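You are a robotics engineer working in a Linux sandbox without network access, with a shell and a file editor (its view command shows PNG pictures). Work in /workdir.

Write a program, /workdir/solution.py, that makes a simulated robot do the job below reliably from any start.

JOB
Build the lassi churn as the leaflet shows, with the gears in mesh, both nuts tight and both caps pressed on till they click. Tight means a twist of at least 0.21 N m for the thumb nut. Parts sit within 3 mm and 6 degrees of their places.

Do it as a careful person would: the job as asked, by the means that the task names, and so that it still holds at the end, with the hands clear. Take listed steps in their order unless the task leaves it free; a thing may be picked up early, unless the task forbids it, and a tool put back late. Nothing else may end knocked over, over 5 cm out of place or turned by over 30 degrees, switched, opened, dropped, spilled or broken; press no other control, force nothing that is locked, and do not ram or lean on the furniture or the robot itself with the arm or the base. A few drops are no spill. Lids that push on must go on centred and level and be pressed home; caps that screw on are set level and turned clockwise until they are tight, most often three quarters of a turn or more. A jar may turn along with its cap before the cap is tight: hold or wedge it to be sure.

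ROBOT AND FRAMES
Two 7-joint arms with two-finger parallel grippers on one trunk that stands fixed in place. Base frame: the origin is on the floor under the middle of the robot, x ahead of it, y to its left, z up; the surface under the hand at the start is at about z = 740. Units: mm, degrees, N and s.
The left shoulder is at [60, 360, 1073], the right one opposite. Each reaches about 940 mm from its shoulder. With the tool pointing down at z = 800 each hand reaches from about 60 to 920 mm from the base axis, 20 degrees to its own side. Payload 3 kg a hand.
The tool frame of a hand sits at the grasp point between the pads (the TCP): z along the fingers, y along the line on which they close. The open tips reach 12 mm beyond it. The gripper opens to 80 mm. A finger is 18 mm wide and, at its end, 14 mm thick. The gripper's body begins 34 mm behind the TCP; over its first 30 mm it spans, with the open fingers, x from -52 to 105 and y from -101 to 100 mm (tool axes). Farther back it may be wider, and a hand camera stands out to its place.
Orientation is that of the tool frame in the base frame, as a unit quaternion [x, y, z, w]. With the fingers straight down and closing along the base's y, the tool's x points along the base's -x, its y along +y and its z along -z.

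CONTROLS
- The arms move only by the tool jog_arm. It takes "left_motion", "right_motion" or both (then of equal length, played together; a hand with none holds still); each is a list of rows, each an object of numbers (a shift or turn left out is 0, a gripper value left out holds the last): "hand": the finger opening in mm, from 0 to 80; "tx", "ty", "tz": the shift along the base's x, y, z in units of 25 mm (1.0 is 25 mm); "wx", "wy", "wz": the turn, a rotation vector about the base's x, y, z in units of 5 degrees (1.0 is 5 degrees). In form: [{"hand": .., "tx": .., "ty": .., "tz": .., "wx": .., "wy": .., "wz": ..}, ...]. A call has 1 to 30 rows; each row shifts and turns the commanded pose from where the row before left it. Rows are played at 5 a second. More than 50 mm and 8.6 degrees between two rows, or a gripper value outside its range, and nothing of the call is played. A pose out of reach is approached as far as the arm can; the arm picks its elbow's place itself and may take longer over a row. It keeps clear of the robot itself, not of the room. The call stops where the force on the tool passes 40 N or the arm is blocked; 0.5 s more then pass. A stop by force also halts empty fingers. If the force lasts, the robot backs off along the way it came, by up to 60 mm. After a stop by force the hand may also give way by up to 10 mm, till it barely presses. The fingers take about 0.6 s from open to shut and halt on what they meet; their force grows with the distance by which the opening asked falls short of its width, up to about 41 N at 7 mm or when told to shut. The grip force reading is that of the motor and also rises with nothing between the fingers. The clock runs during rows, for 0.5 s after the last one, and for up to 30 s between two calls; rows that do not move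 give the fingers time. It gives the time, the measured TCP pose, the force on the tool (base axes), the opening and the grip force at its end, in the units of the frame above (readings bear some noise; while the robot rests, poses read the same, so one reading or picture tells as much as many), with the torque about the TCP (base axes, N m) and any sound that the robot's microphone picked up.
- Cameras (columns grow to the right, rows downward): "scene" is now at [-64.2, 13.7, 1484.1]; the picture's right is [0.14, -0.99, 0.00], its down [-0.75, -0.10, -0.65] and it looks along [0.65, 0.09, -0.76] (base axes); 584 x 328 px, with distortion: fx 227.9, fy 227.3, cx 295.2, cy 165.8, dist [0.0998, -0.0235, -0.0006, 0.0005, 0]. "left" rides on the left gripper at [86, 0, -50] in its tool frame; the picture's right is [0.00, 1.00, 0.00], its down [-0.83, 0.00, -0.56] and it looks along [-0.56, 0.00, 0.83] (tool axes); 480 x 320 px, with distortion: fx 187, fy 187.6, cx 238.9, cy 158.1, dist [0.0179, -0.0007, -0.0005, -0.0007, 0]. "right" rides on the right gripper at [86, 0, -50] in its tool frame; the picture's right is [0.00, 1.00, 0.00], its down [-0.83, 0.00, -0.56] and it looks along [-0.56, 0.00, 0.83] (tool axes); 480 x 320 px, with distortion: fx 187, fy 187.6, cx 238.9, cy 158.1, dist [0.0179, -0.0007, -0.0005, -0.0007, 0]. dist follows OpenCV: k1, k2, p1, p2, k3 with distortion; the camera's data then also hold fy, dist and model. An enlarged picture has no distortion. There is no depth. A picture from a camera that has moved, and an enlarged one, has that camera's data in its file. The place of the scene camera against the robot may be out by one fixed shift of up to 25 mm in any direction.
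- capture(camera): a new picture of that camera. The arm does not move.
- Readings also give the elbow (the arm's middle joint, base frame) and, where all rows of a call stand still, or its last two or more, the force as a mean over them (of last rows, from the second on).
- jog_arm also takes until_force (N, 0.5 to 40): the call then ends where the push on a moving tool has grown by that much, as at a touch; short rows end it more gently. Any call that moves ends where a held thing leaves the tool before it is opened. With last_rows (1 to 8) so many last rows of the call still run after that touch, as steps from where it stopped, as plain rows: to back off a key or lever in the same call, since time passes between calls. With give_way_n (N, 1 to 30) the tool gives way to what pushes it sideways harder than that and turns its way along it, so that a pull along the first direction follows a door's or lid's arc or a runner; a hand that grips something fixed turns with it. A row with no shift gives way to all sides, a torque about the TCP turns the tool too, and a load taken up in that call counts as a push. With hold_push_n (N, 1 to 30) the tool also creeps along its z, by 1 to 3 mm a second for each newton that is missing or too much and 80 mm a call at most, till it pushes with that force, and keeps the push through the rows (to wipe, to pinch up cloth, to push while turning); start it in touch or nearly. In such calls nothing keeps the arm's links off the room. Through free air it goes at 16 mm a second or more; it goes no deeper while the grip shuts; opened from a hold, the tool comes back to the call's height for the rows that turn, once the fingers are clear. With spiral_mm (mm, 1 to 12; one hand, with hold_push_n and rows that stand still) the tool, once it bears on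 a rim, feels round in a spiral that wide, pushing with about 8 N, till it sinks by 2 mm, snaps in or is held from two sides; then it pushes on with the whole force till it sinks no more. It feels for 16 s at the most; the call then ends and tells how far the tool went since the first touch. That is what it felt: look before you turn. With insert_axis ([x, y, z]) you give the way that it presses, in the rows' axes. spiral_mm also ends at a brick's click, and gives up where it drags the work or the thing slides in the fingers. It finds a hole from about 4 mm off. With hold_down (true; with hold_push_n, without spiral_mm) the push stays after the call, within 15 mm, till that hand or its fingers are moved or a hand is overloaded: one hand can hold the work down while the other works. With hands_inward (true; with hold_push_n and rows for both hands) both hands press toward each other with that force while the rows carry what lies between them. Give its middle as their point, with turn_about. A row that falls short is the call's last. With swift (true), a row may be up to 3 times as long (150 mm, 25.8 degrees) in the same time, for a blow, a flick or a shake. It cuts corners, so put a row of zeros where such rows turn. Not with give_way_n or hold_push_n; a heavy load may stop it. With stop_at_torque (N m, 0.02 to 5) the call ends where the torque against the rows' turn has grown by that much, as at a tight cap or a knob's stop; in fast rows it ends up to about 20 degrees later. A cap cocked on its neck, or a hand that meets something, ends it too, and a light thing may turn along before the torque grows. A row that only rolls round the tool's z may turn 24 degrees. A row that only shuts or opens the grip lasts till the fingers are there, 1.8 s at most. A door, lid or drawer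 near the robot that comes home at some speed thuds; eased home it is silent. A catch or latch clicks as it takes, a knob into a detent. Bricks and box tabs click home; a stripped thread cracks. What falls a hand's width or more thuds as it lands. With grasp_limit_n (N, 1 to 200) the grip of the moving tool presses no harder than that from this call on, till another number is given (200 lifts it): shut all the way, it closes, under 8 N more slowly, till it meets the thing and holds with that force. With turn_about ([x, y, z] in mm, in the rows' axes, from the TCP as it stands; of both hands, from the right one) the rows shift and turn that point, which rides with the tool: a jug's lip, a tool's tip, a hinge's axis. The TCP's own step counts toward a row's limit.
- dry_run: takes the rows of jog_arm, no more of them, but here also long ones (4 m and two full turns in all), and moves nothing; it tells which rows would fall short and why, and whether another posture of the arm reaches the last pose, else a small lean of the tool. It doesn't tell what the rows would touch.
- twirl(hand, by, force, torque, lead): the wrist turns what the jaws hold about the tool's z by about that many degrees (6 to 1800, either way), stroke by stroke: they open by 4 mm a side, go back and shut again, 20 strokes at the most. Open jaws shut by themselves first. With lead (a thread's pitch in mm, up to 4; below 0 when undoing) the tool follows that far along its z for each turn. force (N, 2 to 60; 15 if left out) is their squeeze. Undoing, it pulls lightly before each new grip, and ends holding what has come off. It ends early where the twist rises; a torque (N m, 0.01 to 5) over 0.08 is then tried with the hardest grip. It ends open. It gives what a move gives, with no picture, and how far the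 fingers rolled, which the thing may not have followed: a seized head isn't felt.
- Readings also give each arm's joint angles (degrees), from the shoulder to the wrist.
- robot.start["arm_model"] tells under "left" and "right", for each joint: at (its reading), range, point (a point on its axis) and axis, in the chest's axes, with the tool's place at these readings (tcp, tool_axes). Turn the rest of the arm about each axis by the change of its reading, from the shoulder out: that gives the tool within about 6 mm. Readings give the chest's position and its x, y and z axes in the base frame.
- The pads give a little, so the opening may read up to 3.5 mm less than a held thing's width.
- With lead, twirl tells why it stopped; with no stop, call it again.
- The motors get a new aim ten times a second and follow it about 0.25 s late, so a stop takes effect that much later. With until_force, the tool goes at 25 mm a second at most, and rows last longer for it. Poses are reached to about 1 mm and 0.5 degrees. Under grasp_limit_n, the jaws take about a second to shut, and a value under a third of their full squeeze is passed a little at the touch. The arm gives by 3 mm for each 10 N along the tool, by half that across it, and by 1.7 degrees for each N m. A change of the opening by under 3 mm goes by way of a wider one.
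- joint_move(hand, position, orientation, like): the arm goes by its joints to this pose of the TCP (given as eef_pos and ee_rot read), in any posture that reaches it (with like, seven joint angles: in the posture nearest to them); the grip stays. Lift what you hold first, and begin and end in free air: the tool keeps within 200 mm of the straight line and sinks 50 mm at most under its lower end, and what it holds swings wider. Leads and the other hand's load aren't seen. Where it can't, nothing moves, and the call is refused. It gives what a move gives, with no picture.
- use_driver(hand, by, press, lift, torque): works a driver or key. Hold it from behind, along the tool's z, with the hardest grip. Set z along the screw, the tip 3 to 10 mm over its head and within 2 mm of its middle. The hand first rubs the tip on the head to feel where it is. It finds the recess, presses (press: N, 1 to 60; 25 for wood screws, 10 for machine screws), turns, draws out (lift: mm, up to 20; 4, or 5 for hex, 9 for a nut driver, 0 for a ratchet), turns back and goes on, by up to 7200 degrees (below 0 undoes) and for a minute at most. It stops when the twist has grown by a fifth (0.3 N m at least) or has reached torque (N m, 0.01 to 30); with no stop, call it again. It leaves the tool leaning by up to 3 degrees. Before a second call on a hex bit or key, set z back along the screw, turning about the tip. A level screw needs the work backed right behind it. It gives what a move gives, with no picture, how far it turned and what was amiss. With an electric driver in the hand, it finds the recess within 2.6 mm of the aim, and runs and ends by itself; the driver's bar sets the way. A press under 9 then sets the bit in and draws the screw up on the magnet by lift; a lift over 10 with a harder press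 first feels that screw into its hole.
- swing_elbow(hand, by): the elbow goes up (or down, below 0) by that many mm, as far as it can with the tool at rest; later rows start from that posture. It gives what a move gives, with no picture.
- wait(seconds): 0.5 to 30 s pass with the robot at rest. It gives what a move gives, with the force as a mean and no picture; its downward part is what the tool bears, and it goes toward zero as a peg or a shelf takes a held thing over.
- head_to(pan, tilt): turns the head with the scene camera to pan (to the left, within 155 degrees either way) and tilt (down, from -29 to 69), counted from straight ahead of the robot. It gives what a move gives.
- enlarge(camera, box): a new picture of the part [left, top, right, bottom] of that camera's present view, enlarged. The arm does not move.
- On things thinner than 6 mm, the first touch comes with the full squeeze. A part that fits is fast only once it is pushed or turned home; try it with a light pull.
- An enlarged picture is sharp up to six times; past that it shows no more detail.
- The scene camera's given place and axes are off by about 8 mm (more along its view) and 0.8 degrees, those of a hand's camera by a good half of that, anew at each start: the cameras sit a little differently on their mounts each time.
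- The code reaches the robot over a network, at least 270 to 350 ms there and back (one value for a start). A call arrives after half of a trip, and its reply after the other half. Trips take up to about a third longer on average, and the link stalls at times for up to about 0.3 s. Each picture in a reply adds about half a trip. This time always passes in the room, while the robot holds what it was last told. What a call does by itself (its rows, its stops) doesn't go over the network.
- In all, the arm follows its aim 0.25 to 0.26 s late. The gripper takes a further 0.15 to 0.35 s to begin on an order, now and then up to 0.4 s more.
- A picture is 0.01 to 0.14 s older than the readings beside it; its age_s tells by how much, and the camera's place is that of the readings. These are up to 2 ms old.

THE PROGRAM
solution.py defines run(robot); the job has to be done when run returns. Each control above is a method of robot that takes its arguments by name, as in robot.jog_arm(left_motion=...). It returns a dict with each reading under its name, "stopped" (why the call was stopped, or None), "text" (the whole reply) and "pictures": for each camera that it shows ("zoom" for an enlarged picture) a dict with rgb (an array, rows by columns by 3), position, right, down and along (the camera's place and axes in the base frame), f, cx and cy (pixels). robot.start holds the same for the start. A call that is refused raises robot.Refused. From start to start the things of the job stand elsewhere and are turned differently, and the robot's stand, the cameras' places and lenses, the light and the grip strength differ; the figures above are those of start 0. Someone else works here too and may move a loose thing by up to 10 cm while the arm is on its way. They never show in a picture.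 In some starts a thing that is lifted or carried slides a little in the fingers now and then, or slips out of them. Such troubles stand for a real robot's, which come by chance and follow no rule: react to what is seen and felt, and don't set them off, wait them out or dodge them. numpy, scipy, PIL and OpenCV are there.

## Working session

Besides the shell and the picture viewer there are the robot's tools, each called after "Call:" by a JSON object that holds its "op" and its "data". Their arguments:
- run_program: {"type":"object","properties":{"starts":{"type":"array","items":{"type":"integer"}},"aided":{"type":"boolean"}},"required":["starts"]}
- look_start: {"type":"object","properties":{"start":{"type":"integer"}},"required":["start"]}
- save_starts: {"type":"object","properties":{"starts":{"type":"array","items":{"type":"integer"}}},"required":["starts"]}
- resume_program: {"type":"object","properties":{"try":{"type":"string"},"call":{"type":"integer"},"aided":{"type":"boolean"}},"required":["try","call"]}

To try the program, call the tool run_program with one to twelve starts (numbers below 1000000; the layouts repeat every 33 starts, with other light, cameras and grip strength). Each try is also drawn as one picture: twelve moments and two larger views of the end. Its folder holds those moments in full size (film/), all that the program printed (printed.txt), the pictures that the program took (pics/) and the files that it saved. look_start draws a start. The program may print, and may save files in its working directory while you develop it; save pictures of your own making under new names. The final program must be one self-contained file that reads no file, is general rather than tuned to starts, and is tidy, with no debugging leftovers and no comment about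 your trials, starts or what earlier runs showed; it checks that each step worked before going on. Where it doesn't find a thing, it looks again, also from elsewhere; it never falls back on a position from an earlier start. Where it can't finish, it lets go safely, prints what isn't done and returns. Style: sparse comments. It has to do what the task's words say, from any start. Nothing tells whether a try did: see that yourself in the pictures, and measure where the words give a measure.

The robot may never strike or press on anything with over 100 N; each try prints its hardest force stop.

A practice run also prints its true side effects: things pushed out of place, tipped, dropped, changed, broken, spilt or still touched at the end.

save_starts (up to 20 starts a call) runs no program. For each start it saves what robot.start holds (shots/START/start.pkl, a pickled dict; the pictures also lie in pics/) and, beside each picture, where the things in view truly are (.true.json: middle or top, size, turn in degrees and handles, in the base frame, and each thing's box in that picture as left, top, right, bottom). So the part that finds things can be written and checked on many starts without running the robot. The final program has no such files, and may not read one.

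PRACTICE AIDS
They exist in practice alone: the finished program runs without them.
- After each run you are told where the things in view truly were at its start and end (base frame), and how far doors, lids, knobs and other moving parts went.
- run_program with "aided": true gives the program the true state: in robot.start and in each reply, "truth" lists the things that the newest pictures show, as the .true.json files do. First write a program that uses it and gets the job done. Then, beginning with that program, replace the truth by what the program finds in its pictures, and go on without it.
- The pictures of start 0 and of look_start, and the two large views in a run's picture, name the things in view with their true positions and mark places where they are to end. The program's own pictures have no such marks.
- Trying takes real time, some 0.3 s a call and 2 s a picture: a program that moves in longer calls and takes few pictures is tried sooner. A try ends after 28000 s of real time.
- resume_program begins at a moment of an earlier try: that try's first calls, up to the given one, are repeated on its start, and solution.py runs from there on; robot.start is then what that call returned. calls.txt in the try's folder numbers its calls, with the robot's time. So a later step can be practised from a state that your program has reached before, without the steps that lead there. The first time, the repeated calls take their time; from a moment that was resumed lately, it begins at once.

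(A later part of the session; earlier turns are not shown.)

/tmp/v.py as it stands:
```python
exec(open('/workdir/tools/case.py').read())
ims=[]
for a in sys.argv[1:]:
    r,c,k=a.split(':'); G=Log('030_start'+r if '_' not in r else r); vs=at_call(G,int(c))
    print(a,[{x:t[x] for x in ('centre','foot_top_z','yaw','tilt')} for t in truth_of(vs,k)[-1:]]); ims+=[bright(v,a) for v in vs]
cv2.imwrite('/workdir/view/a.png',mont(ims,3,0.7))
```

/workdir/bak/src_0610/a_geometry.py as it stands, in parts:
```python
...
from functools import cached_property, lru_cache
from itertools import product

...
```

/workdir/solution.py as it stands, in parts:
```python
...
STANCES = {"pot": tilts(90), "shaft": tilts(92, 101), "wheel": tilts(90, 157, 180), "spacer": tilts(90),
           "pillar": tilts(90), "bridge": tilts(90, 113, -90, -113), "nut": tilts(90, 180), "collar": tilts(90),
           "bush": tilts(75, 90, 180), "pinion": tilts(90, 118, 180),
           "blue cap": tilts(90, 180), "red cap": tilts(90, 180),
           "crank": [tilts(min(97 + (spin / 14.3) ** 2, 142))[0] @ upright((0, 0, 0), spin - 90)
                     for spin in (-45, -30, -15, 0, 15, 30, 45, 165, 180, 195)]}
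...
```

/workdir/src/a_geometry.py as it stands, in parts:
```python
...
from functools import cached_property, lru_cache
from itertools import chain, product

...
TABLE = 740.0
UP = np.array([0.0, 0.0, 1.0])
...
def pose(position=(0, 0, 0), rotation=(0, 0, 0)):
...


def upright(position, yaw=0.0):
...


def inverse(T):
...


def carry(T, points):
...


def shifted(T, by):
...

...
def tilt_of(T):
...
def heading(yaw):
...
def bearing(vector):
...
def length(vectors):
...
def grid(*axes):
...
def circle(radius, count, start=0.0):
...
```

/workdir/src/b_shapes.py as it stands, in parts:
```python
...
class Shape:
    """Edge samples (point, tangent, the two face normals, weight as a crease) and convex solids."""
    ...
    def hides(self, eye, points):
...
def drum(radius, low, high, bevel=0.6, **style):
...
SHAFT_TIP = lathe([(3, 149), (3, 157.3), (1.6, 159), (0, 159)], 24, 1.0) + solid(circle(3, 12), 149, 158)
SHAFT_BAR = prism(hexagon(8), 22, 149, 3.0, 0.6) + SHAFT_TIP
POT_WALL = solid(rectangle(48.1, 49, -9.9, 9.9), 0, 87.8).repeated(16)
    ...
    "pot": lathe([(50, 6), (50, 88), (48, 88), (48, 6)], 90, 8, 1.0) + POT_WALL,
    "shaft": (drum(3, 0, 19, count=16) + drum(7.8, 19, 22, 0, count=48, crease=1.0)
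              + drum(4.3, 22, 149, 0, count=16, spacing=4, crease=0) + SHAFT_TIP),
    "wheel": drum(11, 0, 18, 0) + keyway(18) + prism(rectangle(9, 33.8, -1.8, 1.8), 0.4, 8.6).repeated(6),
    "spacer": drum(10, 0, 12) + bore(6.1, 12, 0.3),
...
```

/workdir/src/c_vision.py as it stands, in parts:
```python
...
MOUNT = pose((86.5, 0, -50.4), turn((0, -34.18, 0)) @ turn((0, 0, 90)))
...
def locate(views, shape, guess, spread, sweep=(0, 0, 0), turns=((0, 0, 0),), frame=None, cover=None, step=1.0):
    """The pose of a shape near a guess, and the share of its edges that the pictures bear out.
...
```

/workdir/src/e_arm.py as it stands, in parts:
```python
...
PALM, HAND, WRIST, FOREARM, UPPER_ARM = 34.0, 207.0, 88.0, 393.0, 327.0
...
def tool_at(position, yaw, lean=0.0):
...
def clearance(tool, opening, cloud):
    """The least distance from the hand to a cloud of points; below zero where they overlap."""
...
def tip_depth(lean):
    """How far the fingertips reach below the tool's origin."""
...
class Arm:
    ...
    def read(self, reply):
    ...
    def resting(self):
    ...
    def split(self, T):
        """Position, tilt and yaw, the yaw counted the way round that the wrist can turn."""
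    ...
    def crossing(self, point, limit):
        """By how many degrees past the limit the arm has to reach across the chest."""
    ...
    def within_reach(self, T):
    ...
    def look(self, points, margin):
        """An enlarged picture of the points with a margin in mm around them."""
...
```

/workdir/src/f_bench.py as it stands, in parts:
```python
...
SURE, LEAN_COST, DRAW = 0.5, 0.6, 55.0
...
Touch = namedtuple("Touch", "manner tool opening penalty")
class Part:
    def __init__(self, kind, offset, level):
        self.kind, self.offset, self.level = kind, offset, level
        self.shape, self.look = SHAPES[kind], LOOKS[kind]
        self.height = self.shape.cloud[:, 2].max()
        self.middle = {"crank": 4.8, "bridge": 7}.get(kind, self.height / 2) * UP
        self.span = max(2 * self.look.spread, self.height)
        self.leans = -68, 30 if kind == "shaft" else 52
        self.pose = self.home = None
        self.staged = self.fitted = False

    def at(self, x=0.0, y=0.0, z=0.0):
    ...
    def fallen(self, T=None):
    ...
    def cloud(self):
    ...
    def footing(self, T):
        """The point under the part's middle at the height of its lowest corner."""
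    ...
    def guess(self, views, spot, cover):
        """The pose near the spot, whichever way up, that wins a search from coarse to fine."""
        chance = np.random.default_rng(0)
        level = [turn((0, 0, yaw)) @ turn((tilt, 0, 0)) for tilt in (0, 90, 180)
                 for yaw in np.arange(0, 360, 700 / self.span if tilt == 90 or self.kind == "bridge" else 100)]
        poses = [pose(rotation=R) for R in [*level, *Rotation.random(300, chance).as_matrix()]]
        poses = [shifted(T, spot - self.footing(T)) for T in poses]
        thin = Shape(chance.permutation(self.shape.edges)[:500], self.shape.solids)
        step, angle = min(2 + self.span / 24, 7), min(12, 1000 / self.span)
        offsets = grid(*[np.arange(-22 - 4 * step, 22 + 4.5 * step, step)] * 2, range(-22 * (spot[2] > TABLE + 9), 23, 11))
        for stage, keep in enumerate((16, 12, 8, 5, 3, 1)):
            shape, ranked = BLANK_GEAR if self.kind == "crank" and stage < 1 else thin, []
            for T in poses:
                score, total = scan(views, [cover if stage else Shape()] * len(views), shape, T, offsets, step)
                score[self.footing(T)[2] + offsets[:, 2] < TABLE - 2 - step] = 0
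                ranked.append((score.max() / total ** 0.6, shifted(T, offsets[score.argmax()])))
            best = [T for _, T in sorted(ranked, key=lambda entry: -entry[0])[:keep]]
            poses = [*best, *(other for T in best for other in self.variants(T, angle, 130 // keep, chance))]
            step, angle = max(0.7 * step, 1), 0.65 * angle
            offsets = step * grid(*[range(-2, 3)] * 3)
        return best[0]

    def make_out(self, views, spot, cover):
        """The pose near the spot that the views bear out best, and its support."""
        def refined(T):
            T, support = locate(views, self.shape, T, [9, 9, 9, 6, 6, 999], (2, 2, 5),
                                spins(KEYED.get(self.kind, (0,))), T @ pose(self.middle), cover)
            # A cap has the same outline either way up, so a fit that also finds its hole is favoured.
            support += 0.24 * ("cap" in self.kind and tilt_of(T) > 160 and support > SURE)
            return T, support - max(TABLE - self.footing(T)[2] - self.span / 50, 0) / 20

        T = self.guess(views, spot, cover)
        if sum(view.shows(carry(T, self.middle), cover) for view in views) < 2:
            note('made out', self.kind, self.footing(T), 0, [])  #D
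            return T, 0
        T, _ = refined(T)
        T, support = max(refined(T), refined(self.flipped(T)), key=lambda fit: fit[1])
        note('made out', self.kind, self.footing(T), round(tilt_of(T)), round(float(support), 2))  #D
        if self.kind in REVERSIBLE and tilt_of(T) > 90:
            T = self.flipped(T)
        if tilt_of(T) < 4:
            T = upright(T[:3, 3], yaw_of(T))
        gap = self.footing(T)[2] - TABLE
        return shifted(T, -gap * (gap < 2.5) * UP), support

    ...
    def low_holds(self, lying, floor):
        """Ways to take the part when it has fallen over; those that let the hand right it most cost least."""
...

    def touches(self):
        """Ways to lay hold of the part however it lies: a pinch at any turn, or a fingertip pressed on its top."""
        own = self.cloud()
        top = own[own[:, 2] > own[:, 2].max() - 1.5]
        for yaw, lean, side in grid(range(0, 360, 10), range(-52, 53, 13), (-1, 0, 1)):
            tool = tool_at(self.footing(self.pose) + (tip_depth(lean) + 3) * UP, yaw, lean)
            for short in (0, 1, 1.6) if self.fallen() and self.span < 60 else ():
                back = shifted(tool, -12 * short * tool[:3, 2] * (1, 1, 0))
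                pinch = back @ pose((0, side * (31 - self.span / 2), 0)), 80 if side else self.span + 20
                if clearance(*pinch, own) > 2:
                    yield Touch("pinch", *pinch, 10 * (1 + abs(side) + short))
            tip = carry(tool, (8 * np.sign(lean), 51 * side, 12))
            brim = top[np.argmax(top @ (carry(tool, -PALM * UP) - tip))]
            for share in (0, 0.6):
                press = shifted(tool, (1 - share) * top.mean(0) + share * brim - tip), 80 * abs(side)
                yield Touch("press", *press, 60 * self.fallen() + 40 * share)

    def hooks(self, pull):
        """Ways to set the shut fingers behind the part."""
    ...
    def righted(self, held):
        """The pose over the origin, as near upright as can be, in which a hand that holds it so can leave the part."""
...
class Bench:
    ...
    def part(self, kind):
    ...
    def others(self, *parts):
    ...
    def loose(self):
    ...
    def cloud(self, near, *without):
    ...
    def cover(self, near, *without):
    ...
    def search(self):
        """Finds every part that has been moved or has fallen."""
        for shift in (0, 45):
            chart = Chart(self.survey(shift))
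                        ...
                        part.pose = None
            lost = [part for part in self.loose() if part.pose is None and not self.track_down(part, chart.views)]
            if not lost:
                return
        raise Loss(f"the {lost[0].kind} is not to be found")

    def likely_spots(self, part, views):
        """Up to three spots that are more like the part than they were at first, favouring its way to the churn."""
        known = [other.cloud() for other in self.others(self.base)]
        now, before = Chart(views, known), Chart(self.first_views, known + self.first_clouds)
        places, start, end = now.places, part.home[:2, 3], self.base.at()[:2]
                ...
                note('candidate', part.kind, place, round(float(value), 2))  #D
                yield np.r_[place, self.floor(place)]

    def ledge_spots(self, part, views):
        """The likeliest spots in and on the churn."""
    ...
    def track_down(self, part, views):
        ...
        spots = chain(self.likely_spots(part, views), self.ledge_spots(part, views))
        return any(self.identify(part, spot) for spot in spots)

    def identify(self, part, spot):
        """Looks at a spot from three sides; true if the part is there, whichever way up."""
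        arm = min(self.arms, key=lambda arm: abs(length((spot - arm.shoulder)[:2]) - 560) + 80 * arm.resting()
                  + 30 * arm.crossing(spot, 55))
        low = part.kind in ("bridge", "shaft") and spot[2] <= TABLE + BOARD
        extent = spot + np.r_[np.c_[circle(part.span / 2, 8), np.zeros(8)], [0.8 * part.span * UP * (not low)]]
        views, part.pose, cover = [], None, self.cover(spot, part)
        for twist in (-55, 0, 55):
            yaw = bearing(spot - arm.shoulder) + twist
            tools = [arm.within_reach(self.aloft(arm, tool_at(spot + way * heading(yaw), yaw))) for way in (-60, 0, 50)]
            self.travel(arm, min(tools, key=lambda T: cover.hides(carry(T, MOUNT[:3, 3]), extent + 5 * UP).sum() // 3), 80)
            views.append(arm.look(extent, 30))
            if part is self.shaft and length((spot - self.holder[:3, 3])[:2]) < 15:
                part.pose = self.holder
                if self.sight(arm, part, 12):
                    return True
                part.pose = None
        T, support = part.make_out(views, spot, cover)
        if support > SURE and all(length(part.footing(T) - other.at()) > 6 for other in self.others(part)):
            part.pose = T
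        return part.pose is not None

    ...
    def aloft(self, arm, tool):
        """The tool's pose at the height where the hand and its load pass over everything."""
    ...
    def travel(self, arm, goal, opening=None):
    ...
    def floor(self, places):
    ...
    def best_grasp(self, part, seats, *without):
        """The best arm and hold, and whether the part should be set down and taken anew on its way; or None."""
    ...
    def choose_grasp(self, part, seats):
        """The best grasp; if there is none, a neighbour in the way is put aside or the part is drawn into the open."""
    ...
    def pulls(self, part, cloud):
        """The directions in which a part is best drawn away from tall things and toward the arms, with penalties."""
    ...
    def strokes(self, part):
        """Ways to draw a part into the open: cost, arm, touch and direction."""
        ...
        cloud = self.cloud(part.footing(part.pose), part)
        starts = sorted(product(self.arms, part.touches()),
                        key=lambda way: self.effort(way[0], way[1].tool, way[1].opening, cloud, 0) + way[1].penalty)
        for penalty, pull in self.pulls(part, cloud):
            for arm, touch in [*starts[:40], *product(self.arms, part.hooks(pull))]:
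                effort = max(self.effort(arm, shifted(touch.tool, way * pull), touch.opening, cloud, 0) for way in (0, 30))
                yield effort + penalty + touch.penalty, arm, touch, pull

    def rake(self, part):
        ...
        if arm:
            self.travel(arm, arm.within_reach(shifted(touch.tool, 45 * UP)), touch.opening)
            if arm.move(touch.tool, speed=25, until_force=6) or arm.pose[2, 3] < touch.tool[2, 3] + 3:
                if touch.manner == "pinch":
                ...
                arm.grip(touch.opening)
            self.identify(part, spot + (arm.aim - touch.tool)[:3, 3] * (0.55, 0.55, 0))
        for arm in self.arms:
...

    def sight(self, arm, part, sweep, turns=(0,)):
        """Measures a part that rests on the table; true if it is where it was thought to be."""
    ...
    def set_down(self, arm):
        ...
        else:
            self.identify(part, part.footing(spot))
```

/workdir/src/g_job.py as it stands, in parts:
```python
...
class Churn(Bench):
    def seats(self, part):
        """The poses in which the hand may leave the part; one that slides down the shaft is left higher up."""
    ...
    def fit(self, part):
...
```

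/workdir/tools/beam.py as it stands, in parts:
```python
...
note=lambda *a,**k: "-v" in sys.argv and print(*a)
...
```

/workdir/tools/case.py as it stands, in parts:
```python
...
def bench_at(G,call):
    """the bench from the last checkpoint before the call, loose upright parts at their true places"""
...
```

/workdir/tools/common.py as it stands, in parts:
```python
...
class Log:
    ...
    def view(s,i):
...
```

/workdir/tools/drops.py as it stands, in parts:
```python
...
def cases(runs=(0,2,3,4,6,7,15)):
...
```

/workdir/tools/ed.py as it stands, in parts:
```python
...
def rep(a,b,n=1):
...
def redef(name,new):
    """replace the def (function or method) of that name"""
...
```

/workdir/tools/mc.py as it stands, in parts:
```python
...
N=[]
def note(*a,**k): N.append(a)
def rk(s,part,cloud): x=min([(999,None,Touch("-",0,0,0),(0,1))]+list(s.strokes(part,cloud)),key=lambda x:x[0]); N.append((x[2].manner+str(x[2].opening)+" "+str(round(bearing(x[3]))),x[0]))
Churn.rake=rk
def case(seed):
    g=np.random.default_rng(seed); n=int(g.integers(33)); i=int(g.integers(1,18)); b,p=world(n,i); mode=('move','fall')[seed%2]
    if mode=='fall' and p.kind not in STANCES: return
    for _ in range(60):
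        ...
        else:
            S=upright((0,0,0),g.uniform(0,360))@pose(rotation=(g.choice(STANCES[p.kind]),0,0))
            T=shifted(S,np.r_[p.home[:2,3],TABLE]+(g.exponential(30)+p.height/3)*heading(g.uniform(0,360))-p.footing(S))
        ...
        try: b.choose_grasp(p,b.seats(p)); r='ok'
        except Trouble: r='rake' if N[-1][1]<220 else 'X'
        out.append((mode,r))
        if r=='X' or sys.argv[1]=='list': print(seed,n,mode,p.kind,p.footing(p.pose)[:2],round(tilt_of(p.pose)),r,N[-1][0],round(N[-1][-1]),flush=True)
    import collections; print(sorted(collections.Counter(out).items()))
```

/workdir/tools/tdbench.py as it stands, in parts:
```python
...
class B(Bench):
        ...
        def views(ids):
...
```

View /workdir/view/a.png

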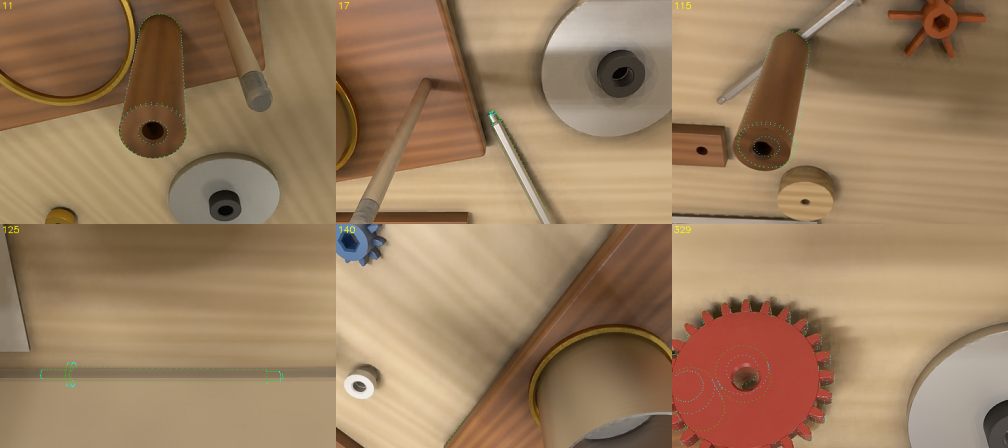

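```bash
cd /workdir && export OMP_NUM_THREADS=1; python3 - <<'E'
exec(open('tools/ed.py').read())
rep("[9, 9, 9, 6, 6, 999], (2, 2, 5),","[9, 9, 9, 6, 6, 999], (2, 2, 10),")
rep('''        note('made out', self.kind, self.footing(T), round(tilt_of(T)), round(float(support), 2))  #D
''','''        if self.kind == "shaft":
            note('ends', support, locate(views, SHAFT_ENDS, T, [0.5] * 6, cover=cover)[1])  #D
            support = min(support, 0.15 + locate(views, SHAFT_ENDS, T, [0.5] * 6, cover=cover)[1])
        note('made out', self.kind, self.footing(T), round(tilt_of(T)), round(float(support), 2))  #D
''')
rep('''    "shaft": (drum(3, 0, 19, count=16) + drum(7.8, 19, 22, 0, count=48, crease=1.0)
              + drum(4.3, 22, 149, 0, count=16, spacing=4, crease=0) + SHAFT_TIP),
''','''    "shaft": SHAFT_ENDS + drum(4.3, 22, 149, 0, count=16, spacing=4, crease=0),
''')
rep("SHAFT_BAR = ","SHAFT_ENDS = drum(3, 0, 19, count=16) + drum(7.8, 19, 22, 0, count=48, crease=1.0) + SHAFT_TIP\nSHAFT_BAR = ")
s=open('tools/mc.py').read()
s=s.replace("def rk(s,part,cloud)","def rk(s,part)").replace("s.strokes(part,cloud)","s.strokes(part)").replace("Churn.rake=rk","Churn.rake=rk\nChurn.fetch=lambda s,o,seats: N.append(('aside '+o.kind,0))\nChurn.set_down=lambda s,a:0\nSTANCES={'pot':[90],'shaft':[92,101],'wheel':[90,157,180],'spacer':[90],'pillar':[90],'bridge':[90,113],'nut':[90,180],'collar':[90],'bush':[75,75,90,180],'pinion':[90,118,180],'blue cap':[90,180],'red cap':[90,180],'crank':[97,142]}")
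s=s.replace("S=upright((0,0,0),g.uniform(0,360))@pose(rotation=(g.choice(STANCES[p.kind]),0,0))","S=upright((0,0,0),g.uniform(0,360))@pose(rotation=(t:=g.choice(STANCES[p.kind]),0,0))@upright((0,0,0),{97:-90,142:90}.get(t,0))")
s=s.replace("r='rake' if N[-1][1]<220 else 'X'","r=N[-1][0][:4] if N[-1][1]<220 else 'X'").replace("if r=='X' or","if r in('X','pres') or")
open('tools/mc.py','w').write(s)
E
python3 tools/beam.py -v 14 17 41 125 140 166 173 342 264 329 | grep -v "made out" | cut -c1-60; time python3 tools/mc.py 0 160
```

```text
ends 0.6218931440647001 0.550553231189006
14 shaft 0.42 > 0.62 same 3s
ends 0.5999875147641822 0.4898108078703691
17 shaft 0.41 > 0.6 DIFF 94>100 true None 3s
ends 0.2646880320643497 0.1409830918859143
41 shaft 0.44 > 0.26 DIFF 91>93 true (92, 24) 3s
ends 0.44148073333528653 0.3722920978784692
125 shaft 0.37 > 0.44 DIFF 89>97 true None 2s
140 shaft 0.42 > 0 DIFF 87>77 true None 3s
ends 0.565164039249526 0.4992442774301401
166 shaft 0.57 > 0.57 same 2s
ends 0.6913520032228805 0.5256488359222331
173 shaft 0.32 > 0.68 DIFF 96>101 true (101, 1) 2s
ends 0.5781280387145257 0.5083813730266886
342 shaft 0.28 > 0.58 DIFF 95>92 true (92, 1) 3s
ends 0.5450119070247091 0.3911521115177215
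264 shaft 0.54 > 0.54 same 3s
329 crank 0.19 > 0.53 DIFF 98>54 true (127, 44) 6s
29 30 fall pot [815. 517.] 90 pres press80 -100 60
65 5 fall pot [898. 499.] 90 pres press80 -160 75
91 24 fall wheel [855. 317.] 90 pres press80 140 60
125 14 fall crank [ 885. -179.] 97 pres press80 180 75
126 9 move pot [985. 412.] 0 pres press80 -160 49
[(('fall', 'asid'), 1), (('fall', 'hook'), 4), (('fall', 'ok'), 66), (('fall', 'pinc'), 1), (('fall', 'pres'), 4), (('move', 'ok'), 79), (('move', 'pres'), 1)]
real	4m46.400s
user	4m39.010s
sys	0m3.095s
```

```bash
cd /workdir && export OMP_NUM_THREADS=1; python3 - <<'E'
exec(open('tools/ed.py').read())
rep("(2, 2, 10),","(2, 2, 7 + self.height / 6),")
rep('''        if self.kind == "shaft":
            note('ends', support, locate(views, SHAFT_ENDS, T, [0.5] * 6, cover=cover)[1])  #D
            support = min(support, 0.15 + locate(views, SHAFT_ENDS, T, [0.5] * 6, cover=cover)[1])
''','')
rep('''    "shaft": SHAFT_ENDS + drum(4.3, 22, 149, 0, count=16, spacing=4, crease=0),
''','''    "shaft": (drum(3, 0, 19, count=16) + drum(7.8, 19, 22, 0, count=48, crease=1.0)
              + drum(4.3, 22, 149, 0, count=16, spacing=4, crease=0) + SHAFT_TIP),
''')
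rep("SHAFT_ENDS = drum(3, 0, 19, count=16) + drum(7.8, 19, 22, 0, count=48, crease=1.0) + SHAFT_TIP\n","")
redef('track_down','''
    def track_down(self, part, spots):
        """Looks at the spots until one leaves no doubt; true if the part is at one of them."""
        best = None, SURE
        for spot in spots:
            best = max(best, self.identify(part, spot), key=lambda fit: fit[1])
            if best[1] > SURE + 0.1:
                break
        part.pose = best[0]
        return part.pose is not None
''')
redef('identify','''
    def identify(self, part, spot):
        """Looks at a spot from three sides; gives the likeliest pose of the part there, and its support."""
        arm = min(self.arms, key=lambda arm: abs(length((spot - arm.shoulder)[:2]) - 560) + 80 * arm.resting()
                  + 30 * arm.crossing(spot, 55))
        extent = spot + np.r_[np.c_[circle(part.span / 2, 8), np.full(8, 5)], [part.height * UP]]
        views, part.pose, cover = [], None, self.cover(spot, part)
        for twist in (-55, 0, 55):
            yaw = bearing(spot - arm.shoulder) + twist
            tools = [arm.within_reach(self.aloft(arm, tool_at(spot + way * heading(yaw), yaw))) for way in (-60, 0, 50)]
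            self.travel(arm, min(tools, key=lambda T: cover.hides(carry(T, MOUNT[:3, 3]), extent).sum() // 3), 80)
            views.append(arm.look(extent, 30 - part.span / 10))
            if part is self.shaft and length((spot - self.holder[:3, 3])[:2]) < 15:
                part.pose = self.holder
                if self.sight(arm, part, 12):
                    return part.pose, 1
                part.pose = None
        T, support = part.make_out(views, spot, cover)
        return T, support * all(length(part.footing(T) - other.at()) > 6 for other in self.others(part))
''')
rep('''            lost = [part for part in self.loose() if part.pose is None and not self.track_down(part, chart.views)]
''','''            lost = [part for part in self.loose()
                    if part.pose is None and not self.track_down(part, self.likely_spots(part, chart.views))]
''')
rep('''                yield np.r_[place, self.floor(place)]
''','''                yield np.r_[place, self.floor(place)]
        yield from self.ledge_spots(part, views)
''')
rep('"""Up to three spots that are more like the part than they were at first, favouring its way to the churn."""','"""Spots that are more like the part than they were at first, favouring its way to the churn."""')
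rep('''        known = [other.cloud() for other in self.others(self.base)]
''','''        known, part.staged = [other.cloud() for other in self.others(self.base)], False
''')
rep("from itertools import chain, product","from itertools import product")
rep("self.identify(part, spot + (arm.aim - touch.tool)[:3, 3] * (0.55, 0.55, 0))","self.track_down(part, [spot + (arm.aim - touch.tool)[:3, 3] * (share, share, 0) for share in (0.8, 0.1)])")
rep("            self.identify(part, part.footing(spot))","            self.track_down(part, [part.footing(spot)])")
E
cat > /tmp/g.py <<'E'
exec(open('/workdir/tools/case.py').read())
C=pickle.load(open('/workdir/view/cases.pkl','rb'))
def note(*a,**k): print(' ',*a)
def rk(s,part):
    S=sorted(s.strokes(part),key=lambda x:x[0])
    for m in('pinch','press','hook'):
        x=next((x for x in S if x[2].manner==m),None)
        if x: print('  ',m,round(x[0]),x[1].side,x[1].split(x[2].tool),x[2].opening,x[2].penalty,x[3])
Churn.rake=rk; Churn.fetch=lambda s,o,seats:0; Churn.set_down=lambda s,a:0
for a in sys.argv[1:]:
    r,c=a.split(':'); c=next(x for x in C if x['run']=='030_start'+r and x['call']==int(c)); G=Log(c['run']); b=bench_at(G,c['call'])
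    p=next(p for p in b.parts if p.kind==c['kind'] and not p.fitted); print(a)
    p.pose,_=p.make_out([G.view(i) for i in c['views']],c['spot'],Shape((),c['cover'])); t=time.time()
    try:
        arm,h,_=b.choose_grasp(p,b.seats(p)); print('   righted',round(tilt_of(p.righted(h.held))))
    except Trouble as e: pass
    print('   t',round(time.time()-t))
E
python3 tools/beam.py 41 90 14; python3 /tmp/g.py 5:430 5:469 9:264 1:638 18:112 5:268 5:281 13:195 10:192 | cut -c1-130; awk '$3<.45 && $5>.45 || $3>.5 && /DIFF/' /tmp/reg | cut -c1-70 | tail -n +6; wc -l /tmp/reg
```

```text
41 shaft 0.44 > 0.57 DIFF 91>92 true (92, 1) 3s
90 shaft 0.45 > 0.64 same 4s
14 shaft 0.42 > 0.62 same 3s
5:430
  made out bush [869.  -10.1 740.7] 91 0.77
   pinch 298 right [861.4 -29.1 757.4  -0.  -39.  180. ] 80 30 [-0.5 -0.9  0. ]
   press 143 right [872.1 -57.  777.    6.8 -38.4 190. ] 80 60 [-0.5 -0.9  0. ]
402 blue cap 0.42 > 0 DIFF 90>13 true None 5s
405 blue cap 0.38 > 0 DIFF 91>52 true None 4s
22 nut 0.67 > 0 DIFF 90>98 true None 6s
25 nut 0.64 > 0 DIFF 90>83 true None 5s
28 nut 0.65 > 0 DIFF 90>87 true None 5s
87 red cap 0.93 > 1.06 DIFF 1>178 true None 2s
40 shaft 0.56 > 0.53 DIFF 99>82 true (95, 21) 3s
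84 blue cap 0.88 > 0.78 DIFF 179>0 true None 4s
85 blue cap 0.74 > 0.79 DIFF 90>90 true None 3s
300 collar 0.83 > 0.48 DIFF 90>90 true (90, 1) 4s
302 collar 0.61 > 0.46 DIFF 90>72 true (90, 40) 3s
305 collar 0.68 > 0 DIFF 90>100 true (90, 36) 4s
292 lid 0.18 > 0.76 DIFF 9>93 true (94, 1) 5s
20 nut 0.35 > 0.81 DIFF 91>119 true (119, 1) 4s
110 pillar 0.39 > 0.84 DIFF 1>0 true (178, 2) 2s
112 /tmp/regTraceback (most recent call last):
  File "/tmp/g.py", line 15, in <module>
    arm,h,_=b.choose_grasp(p,b.seats(p)); print('   righted',round(tilt_of(p.righted(h.held))))
            ~~~~~~~~~~~~~~^^^^^^^^^^^^^^
  File "/workdir/src/f_bench.py", line 516, in choose_grasp
    self.rake(part)
    ~~~~~~~~~^^^^^^
  File "/tmp/g.py", line 8, in rk
    if x: print('  ',m,round(x[0]),x[1].side,x[1].split(x[2].tool),x[2].opening,x[2].penalty,x[3])
                       ~~~~~^^^^^^
OverflowError: cannot convert float infinity to integer
```

```bash
cd /workdir && export OMP_NUM_THREADS=1; sed -i "s/if x: print('  ',m,round(x\[0\]),x\[1\].side,x\[1\].split(x\[2\].tool),x\[2\].opening,x\[2\].penalty,x\[3\])/cl=s.cloud(part.at(),part)\n        if x and x[0]<999: print('  ',m,round(x[0]),x[1].side,x[1].split(x[2].tool),x[2].opening,x[2].penalty,x[3],np.array([x[1].strain(x[2].tool),clearance(x[2].tool,x[2].opening,cl),x[1].forearm_clearance(x[2].tool,cl),s.leaflets[0][0]]))/" /tmp/g.py; python3 tools/beam.py -v 40 84 85 > /tmp/b1 & python3 /tmp/g.py 5:430 5:469 9:264 1:638 18:112 5:268 5:281 13:195 10:192 | cut -c1-150; cat /tmp/b1; python3 /tmp/v.py 022_start4:$(python3 -c "
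import pickle
print(pickle.load(open('/workdir/view/cases.pkl','rb'))[84]['call'])"):x 5:469:bush
```

```text
5:430
  made out bush [869.  -10.1 740.7] 91 0.77
   pinch 298 right [861.4 -29.1 757.4  -0.  -39.  180. ] 80 30 [-0.5 -0.9  0. ] [ 12.8  -1.3 -10.2 888. ]
   press 143 right [872.1 -57.  777.    6.8 -38.4 190. ] 80 60 [-0.5 -0.9  0. ] [ 11.5   5.2   7.1 888. ]
   t 6
5:469
  made out bush [867.3 -17.  740.7] 75 0.85
   pinch 287 right [867.3 -36.  757.4  -0.  -39.  180. ] 80 20 [-0.8 -0.6  0. ] [ 21.    3.3 -10.5 888. ]
   press 131 right [870.6 -64.6 777.4   6.8 -38.4 190. ] 80 60 [-0.5 -0.9  0. ] [ 10.7   8.   18.6 888. ]
   t 7
9:264
  made out pillar [ 761.6 -105.9  739.7] 90 0.84
   press 70 right [722.3 -72.9 779.8   0.    0.   50. ] 80 60 [ 0.5 -0.9  0. ] [  0.1  11.3  30.5 837. ]
   hook 56 right [813.  -96.8 777.5   4.1 -11.3  20. ] 0 28.600000000000023 [-0.9 -0.3  0. ] [  4.1  12.4  34.  837. ]
   t 21
1:638
  made out crank [494.8 203.8 739.6] 121 0.73
   press 72 left [ 440.3  201.9  823.3  -12.2    4.4 -110. ] 80 60 [0.2 1.  0. ] [  0.5  14.4  34.  838.5]
   hook 403 right [477.7 106.9 778.3 -23.6   4.2  80. ] 0 34.60000000000002 [0.2 1.  0. ] [  0.  -25.1  16.4 838.5]
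   t 36
18:112
  made out shaft [643.3  39.7 758.9] 73 0.4
   press 71 right [694.7 -30.4 820.6   0.    0.   90. ] 80 60 [1. 0. 0.] [  0.1  10.8  34.  939. ]
   hook 203 left [613.4  89.7 778.5 -12.3  33.8  20. ] 0 15.743044686808616 [0.9 0.3 0. ] [  2.3  -0.8  34.  939. ]
   t 19
5:268
  made out bridge [818.8 -61.9 738.2] 89 0.66
   press 65 right [ 785.2 -113.2  789.9    0.     0.    80. ] 80 60 [-0.8  0.6  0. ] [  4.6  18.7  34.  888. ]
   hook 107 right [850.5 -50.7 778.5  23.1 -27.6 220. ] 0 28.600000000000023 [-0.8 -0.6  0. ] [ 11.2  24.    5.5 888. ]
   t 8
5:281
  made out bridge [785.3 -48.9 739.8] 41 0.78
  grasp bridge left [ 784.     5.   782.4   -6.3   -2.4 -170.9] 10 32 (0, -42, 6, 80)  123.3
   righted 0
   t 0
13:195
  made out lid [577.7 169.3 827.1] 93 0.76
  grasp lid left [585.9 173.9 886.  -19.1  34.   29.3] 30 52 3 STAGE 50.0
   righted 18
   t 0
10:192
  made out shaft [734.3  82.7 740.3] 98 0.56
  grasp shaft left [ 733.3   77.4  760.3    0.     0.  -100.1] 8.6 30.6 40 STAGE 154.0
  grasp bridge left [688.8 150.9 773.    0.    0.  -17. ] 10 32 (0, 0, 0, 250)  29.2
  aside bridge
   t 5
made out shaft [656.5 228.2 740.1] 98 0.63
40 shaft 0.56 > 0.63 same 3s
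made out blue cap [670.2 210.7 738.9] 179 0.72
84 blue cap 0.88 > 0.72 same 4s
made out blue cap [717.8 351.5 739.6] 90 0.75
85 blue cap 0.74 > 0.75 same 3s
022_start4:685:x []
5:469:bush [{'centre': [867.0, -18.0, 751.0], 'foot_top_z': [736.0, 765.0], 'yaw': -130.0, 'tilt': 75}]
```

View /workdir/view/a.png

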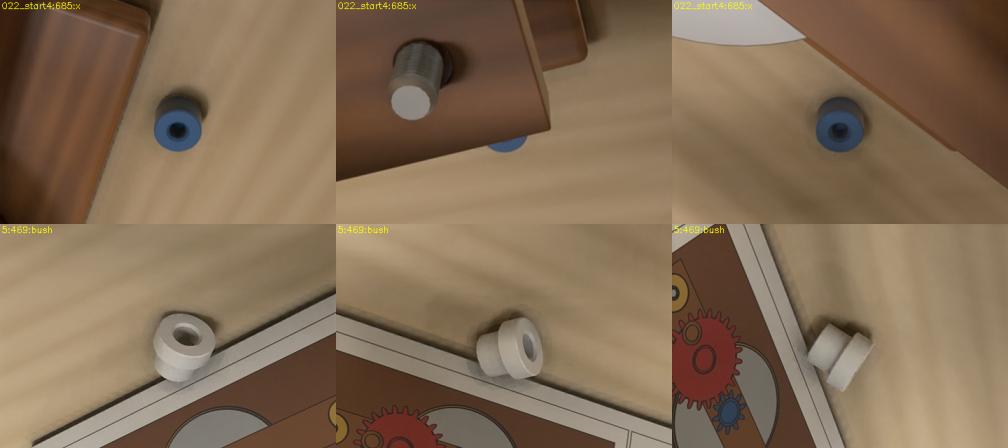

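```bash
cd /workdir && export OMP_NUM_THREADS=1; python3 - <<'E'
exec(open('tools/ed.py').read())
rep('''        step, angle = min(2 + self.span / 24, 7), min(12, 1000 / self.span)
        offsets = grid(*[np.arange(-22 - 4 * step, 22 + 4.5 * step, step)] * 2, range(-22 * (spot[2] > TABLE + 9), 23, 11))
''','''        sweep, step, angle = 30 + self.span / 9, min(2 + self.look.spread / 12, 6), min(12, 1000 / self.span)
        offsets = grid(*[np.arange(-sweep, sweep + 1, step)] * 2, range(-24 * (spot[2] > TABLE + 9), 25, 8))
''')
redef('touches','''
    def touches(self):
        """Ways to lay hold of the part however it lies: a pinch at any turn, or a fingertip pressed on its top."""
        own = self.cloud()
        low, high = own[:, 2].min(), own[:, 2].max()
        top, crest = own[own[:, 2] > high - 1.5], own[own[:, 2] > high - 20].mean(0)
        for yaw, lean in grid(range(0, 360, 10), range(-49, 50, 7)):
            tool = tool_at((*crest[:2], max(high - 8, low + tip_depth(lean) + 3)), yaw, lean)
            local = carry(inverse(tool), own)
            width = 2 * abs(local[(abs(local[:, 0]) < 12) & (local[:, 2] < 14), 1]).max(initial=0)
            for short, side in product((0, 15) if abs(lean) > 20 else (0,), (-1, 0, 1) if 0 < width < 55 else ()):
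                pinch = shifted(tool, -short * tool[:3, 2] * (1, 1, 0)) @ pose((0, side * (34 - width / 2), 0))
                yield Touch("pinch", pinch, 80 if side else width + 20, width / 2 + short + 10 * abs(side))
            for share, side in ((0, 0), *product((0, 0.6), (-1, 1))):
                tip = carry(tool, (8 * np.sign(lean), 51 * side, 12))
                spot = (1 - share) * top.mean(0) + share * top[np.argmax(top @ (carry(tool, -PALM * UP) - tip))]
                yield Touch("press", shifted(tool, spot - tip), 80 * abs(side), 70 * self.fallen() + 40 * share)
''')
rep('''        starts = sorted(product(self.arms, part.touches()),
                        key=lambda way: self.effort(way[0], way[1].tool, way[1].opening, cloud, 0) + way[1].penalty)
        for penalty, pull in self.pulls(part, cloud):
            for arm, touch in [*starts[:40], *product(self.arms, part.hooks(pull))]:
                effort = max(self.effort(arm, shifted(touch.tool, way * pull), touch.opening, cloud, 0) for way in (0, 30))
                yield effort + penalty + touch.penalty, arm, touch, pull
''','''
        def cost(arm, touch, drawn=0):
            effort = self.effort(arm, shifted(touch.tool, drawn), touch.opening, cloud, 0)
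            return effort + touch.penalty + 40 * part.raked.count(touch.manner)

        starts = sorted(product(self.arms, part.touches()), key=lambda way: cost(*way))[:40]
        for penalty, pull in self.pulls(part, cloud):
            for way in [*starts, *product(self.arms, part.hooks(pull))]:
                yield penalty + max(cost(*way), cost(*way, 30 * pull)), *way, pull
''')
rep('''        self.staged = self.fitted = False
''','''        self.staged, self.fitted, self.raked = False, False, []
''')
rep('''        if arm:
            self.travel(arm, arm.within_reach(shifted(touch.tool''','''        if arm:
            part.raked.append(touch.manner)
            self.travel(arm, arm.within_reach(shifted(touch.tool''')
E
cat >> /tmp/g.py <<'E'
    if a=='9:264':
        o=[x for x in b.parts if x.kind=='pillar' and x is not p][0]; print(o.at(),b.best_grasp(o,[o.pose]) is not None); cl=b.cloud(p.at(z=56),p,o)
        for h in sorted(p.low_holds(p.pose,b.floor),key=lambda h:b.effort(b.arms[1],p.pose@h.tool,h.opening,cl))[:4]:
            T=p.pose@h.tool; print(b.arms[1].split(T),b.effort(b.arms[1],T,h.opening,cl),[(x.kind,round(clearance(T,h.opening,x.cloud()))) for x in b.others(p,o) if clearance(T,h.opening,x.cloud())<10],clearance(T,h.opening,cl))
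E
python3 /tmp/g.py 5:430 5:469 18:112 5:268 > /tmp/b1 2>&1 & python3 /tmp/g.py 9:264 1:638 | cut -c1-150; wait; cut -c1-150 /tmp/b1
```

```text
9:264
  made out pillar [ 761.6 -105.9  739.5] 90 0.85
   pinch 64 right [747.1 -93.7 760.2   0.    0.   50. ] 80 25.026671543988186 [-1.  0.  0.] [  0.1   2.9  34.  837. ]
   press 80 right [722.6 -73.2 779.5   0.    0.   50. ] 80 70 [ 0.5 -0.9  0. ] [  0.1  11.   30.5 837. ]
   hook 60 right [816.9 -95.3 777.5   4.1 -11.3  20. ] 0 28.600000000000023 [-0.9 -0.3  0. ] [  4.9   9.1  34.  837. ]
   t 22
  grasp pillar right [ 733.5 -174.5  849.     0.     0.    60. ] 28 50 (0, 0, 0, 0)  4.0
[ 733.5 -174.5  740. ] True
[792.2 -76.8 760.9  10.4 -10.9  43.6] 164.83428999955504 [('red cap', 2)] -0.9709258854836662
[791.9 -77.  760.8  12.4 -13.   43.6] 170.7257689360651 [('red cap', 2)] -1.8696489178767024
[792.4 -76.5 761.    8.3  -8.7  43.6] 170.98946445440828 [('red cap', 2)] -2.163344480844785
[791.7 -77.2 760.7  14.5 -15.2  43.6] 176.87318983700544 [('red cap', 2)] -2.6508692224186916
1:638
  made out crank [494.8 203.8 739.6] 121 0.73
   pinch 66 left [487.5 197.8 802.6 -32.9 -12.  -70. ] 73.2940753919786 41.6470376959893 [0.2 1.  0. ] [  0.   15.1  34.  838.5]
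   press 82 left [ 440.3  202.1  823.4  -13.2    4.8 -110. ] 80 70 [0.2 1.  0. ] [  0.5  15.4  34.  838.5]
   hook 403 right [477.6 106.8 778.3 -23.6   4.2  80. ] 0 34.60000000000002 [0.2 1.  0. ] [  0.  -25.1  16.4 838.5]
   t 54
5:430
  made out bush [869.  -10.1 740.8] 91 0.77
   pinch 305 right [870.1 -34.6 756.9  24.5 -42.4 210. ] 80 37.304695266332544 [-0.9 -0.3  0. ] [ 14.4  -5.4 -11.4 888. ]
   press 178 right [811.6   4.  775.8  27.6  -4.9  80. ] 80 94.0 [-0.5  0.9  0. ] [ 22.8   6.5  25.7 888. ]
   t 7
5:469
  made out bush [867.3 -17.  740.7] 76 0.85
   pinch 270 right [867.9 -40.9 756.9  24.5 -42.4 210. ] 80 37.72302047719319 [-0.9 -0.3  0. ] [ 13.6  -6.7   3.7 888. ]
   press 161 right [814.3  -3.3 777.6  27.6  -4.9  80. ] 80 70 [-0.8  0.6  0. ] [ 21.4   2.1  31.2 888. ]
   t 7
18:112
  made out shaft [654.2  39.9 757.5] 90 0.62
   pinch 72 left [ 653.1   47.9  774.9  -26.3    9.6 -110. ] 42.80405800174731 11.402029000873654 [0.9 0.3 0. ] [  0.4   3.3  34.  939. ]
   press 73 left [644.7 149.2 784.8   0.    0.    0. ] 80 70 [1. 0. 0.] [  1.2  16.7  34.  939. ]
   hook 76 left [ 625.    69.8  777.5  -10.4    6.  -120. ] 0 17.054604603583584 [0.5 0.9 0. ] [  0.6   5.   34.  939. ]
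   t 25
5:268
  made out bridge [810.5 -30.9 738.8] 89 0.52
   press 76 right [765.7 -54.9 788.2   0.    0.  120. ] 80 70 [-0.9 -0.3  0. ] [  5.8  26.4  34.  888. ]
   hook 234 right [834.  -21.  778.3  15.4 -18.4  40. ] 0 22.600000000000026 [-0.8 -0.6  0. ] [  7.8  18.2  -6.2 888. ]
   t 13
```

```bash
cd /workdir && ls && wc -l src/* && cp -r src bak/src_0840 && cat tools/build.py && cat /tmp/ids
```

```text
bak
dev
old
pics
runs
shots
solution.py
src
start0
tools
view
  129 src/a_geometry.py
  222 src/b_shapes.py
  187 src/c_vision.py
  172 src/d_chart.py
  222 src/e_arm.py
  751 src/f_bench.py
  258 src/g_job.py
 1941 total
"""build.py [final | dev [rundir call]] [+extra.py]"""
import sys,glob,pickle,zlib,base64
args=[a for a in sys.argv[1:] if a[0]!='+']; extra=[a[1:] for a in sys.argv[1:] if a[0]=='+']
src=''.join(open(f).read() for f in sorted(glob.glob('/workdir/src/*.py')))
if args[:1]==['final']: src=''.join(l for l in src.splitlines(True) if not l.rstrip().endswith('#D'))
else:
    res=''
    if len(args)>2:
        cp=[c for c in pickle.load(open(args[1]+'/log.pkl','rb'))['cps'] if c[0]==int(args[2])][-1]
        res=base64.b64encode(zlib.compress(pickle.dumps(cp))).decode()
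    src+=''.join('\n'+open(f).read() for f in extra)+open('/workdir/dev/debug.py').read()+f'_RESUME={res!r}\n'
compile(src,'solution.py','exec'); open('/workdir/solution.py','w').write(src); print(src.count('\n'),'lines')
0 76 226 1 206 244 2 86 233 3 4 7 182 6 191 229 8 59 172 9 237 261 19 94 169 22 25 28 35 189 246 36 37 38 39 60 87 40 66 170 61 120 166 80 223 349 84 85 122 224 262 179 240 354 195 198 201 287 353 300 302 305 325 364 370
```

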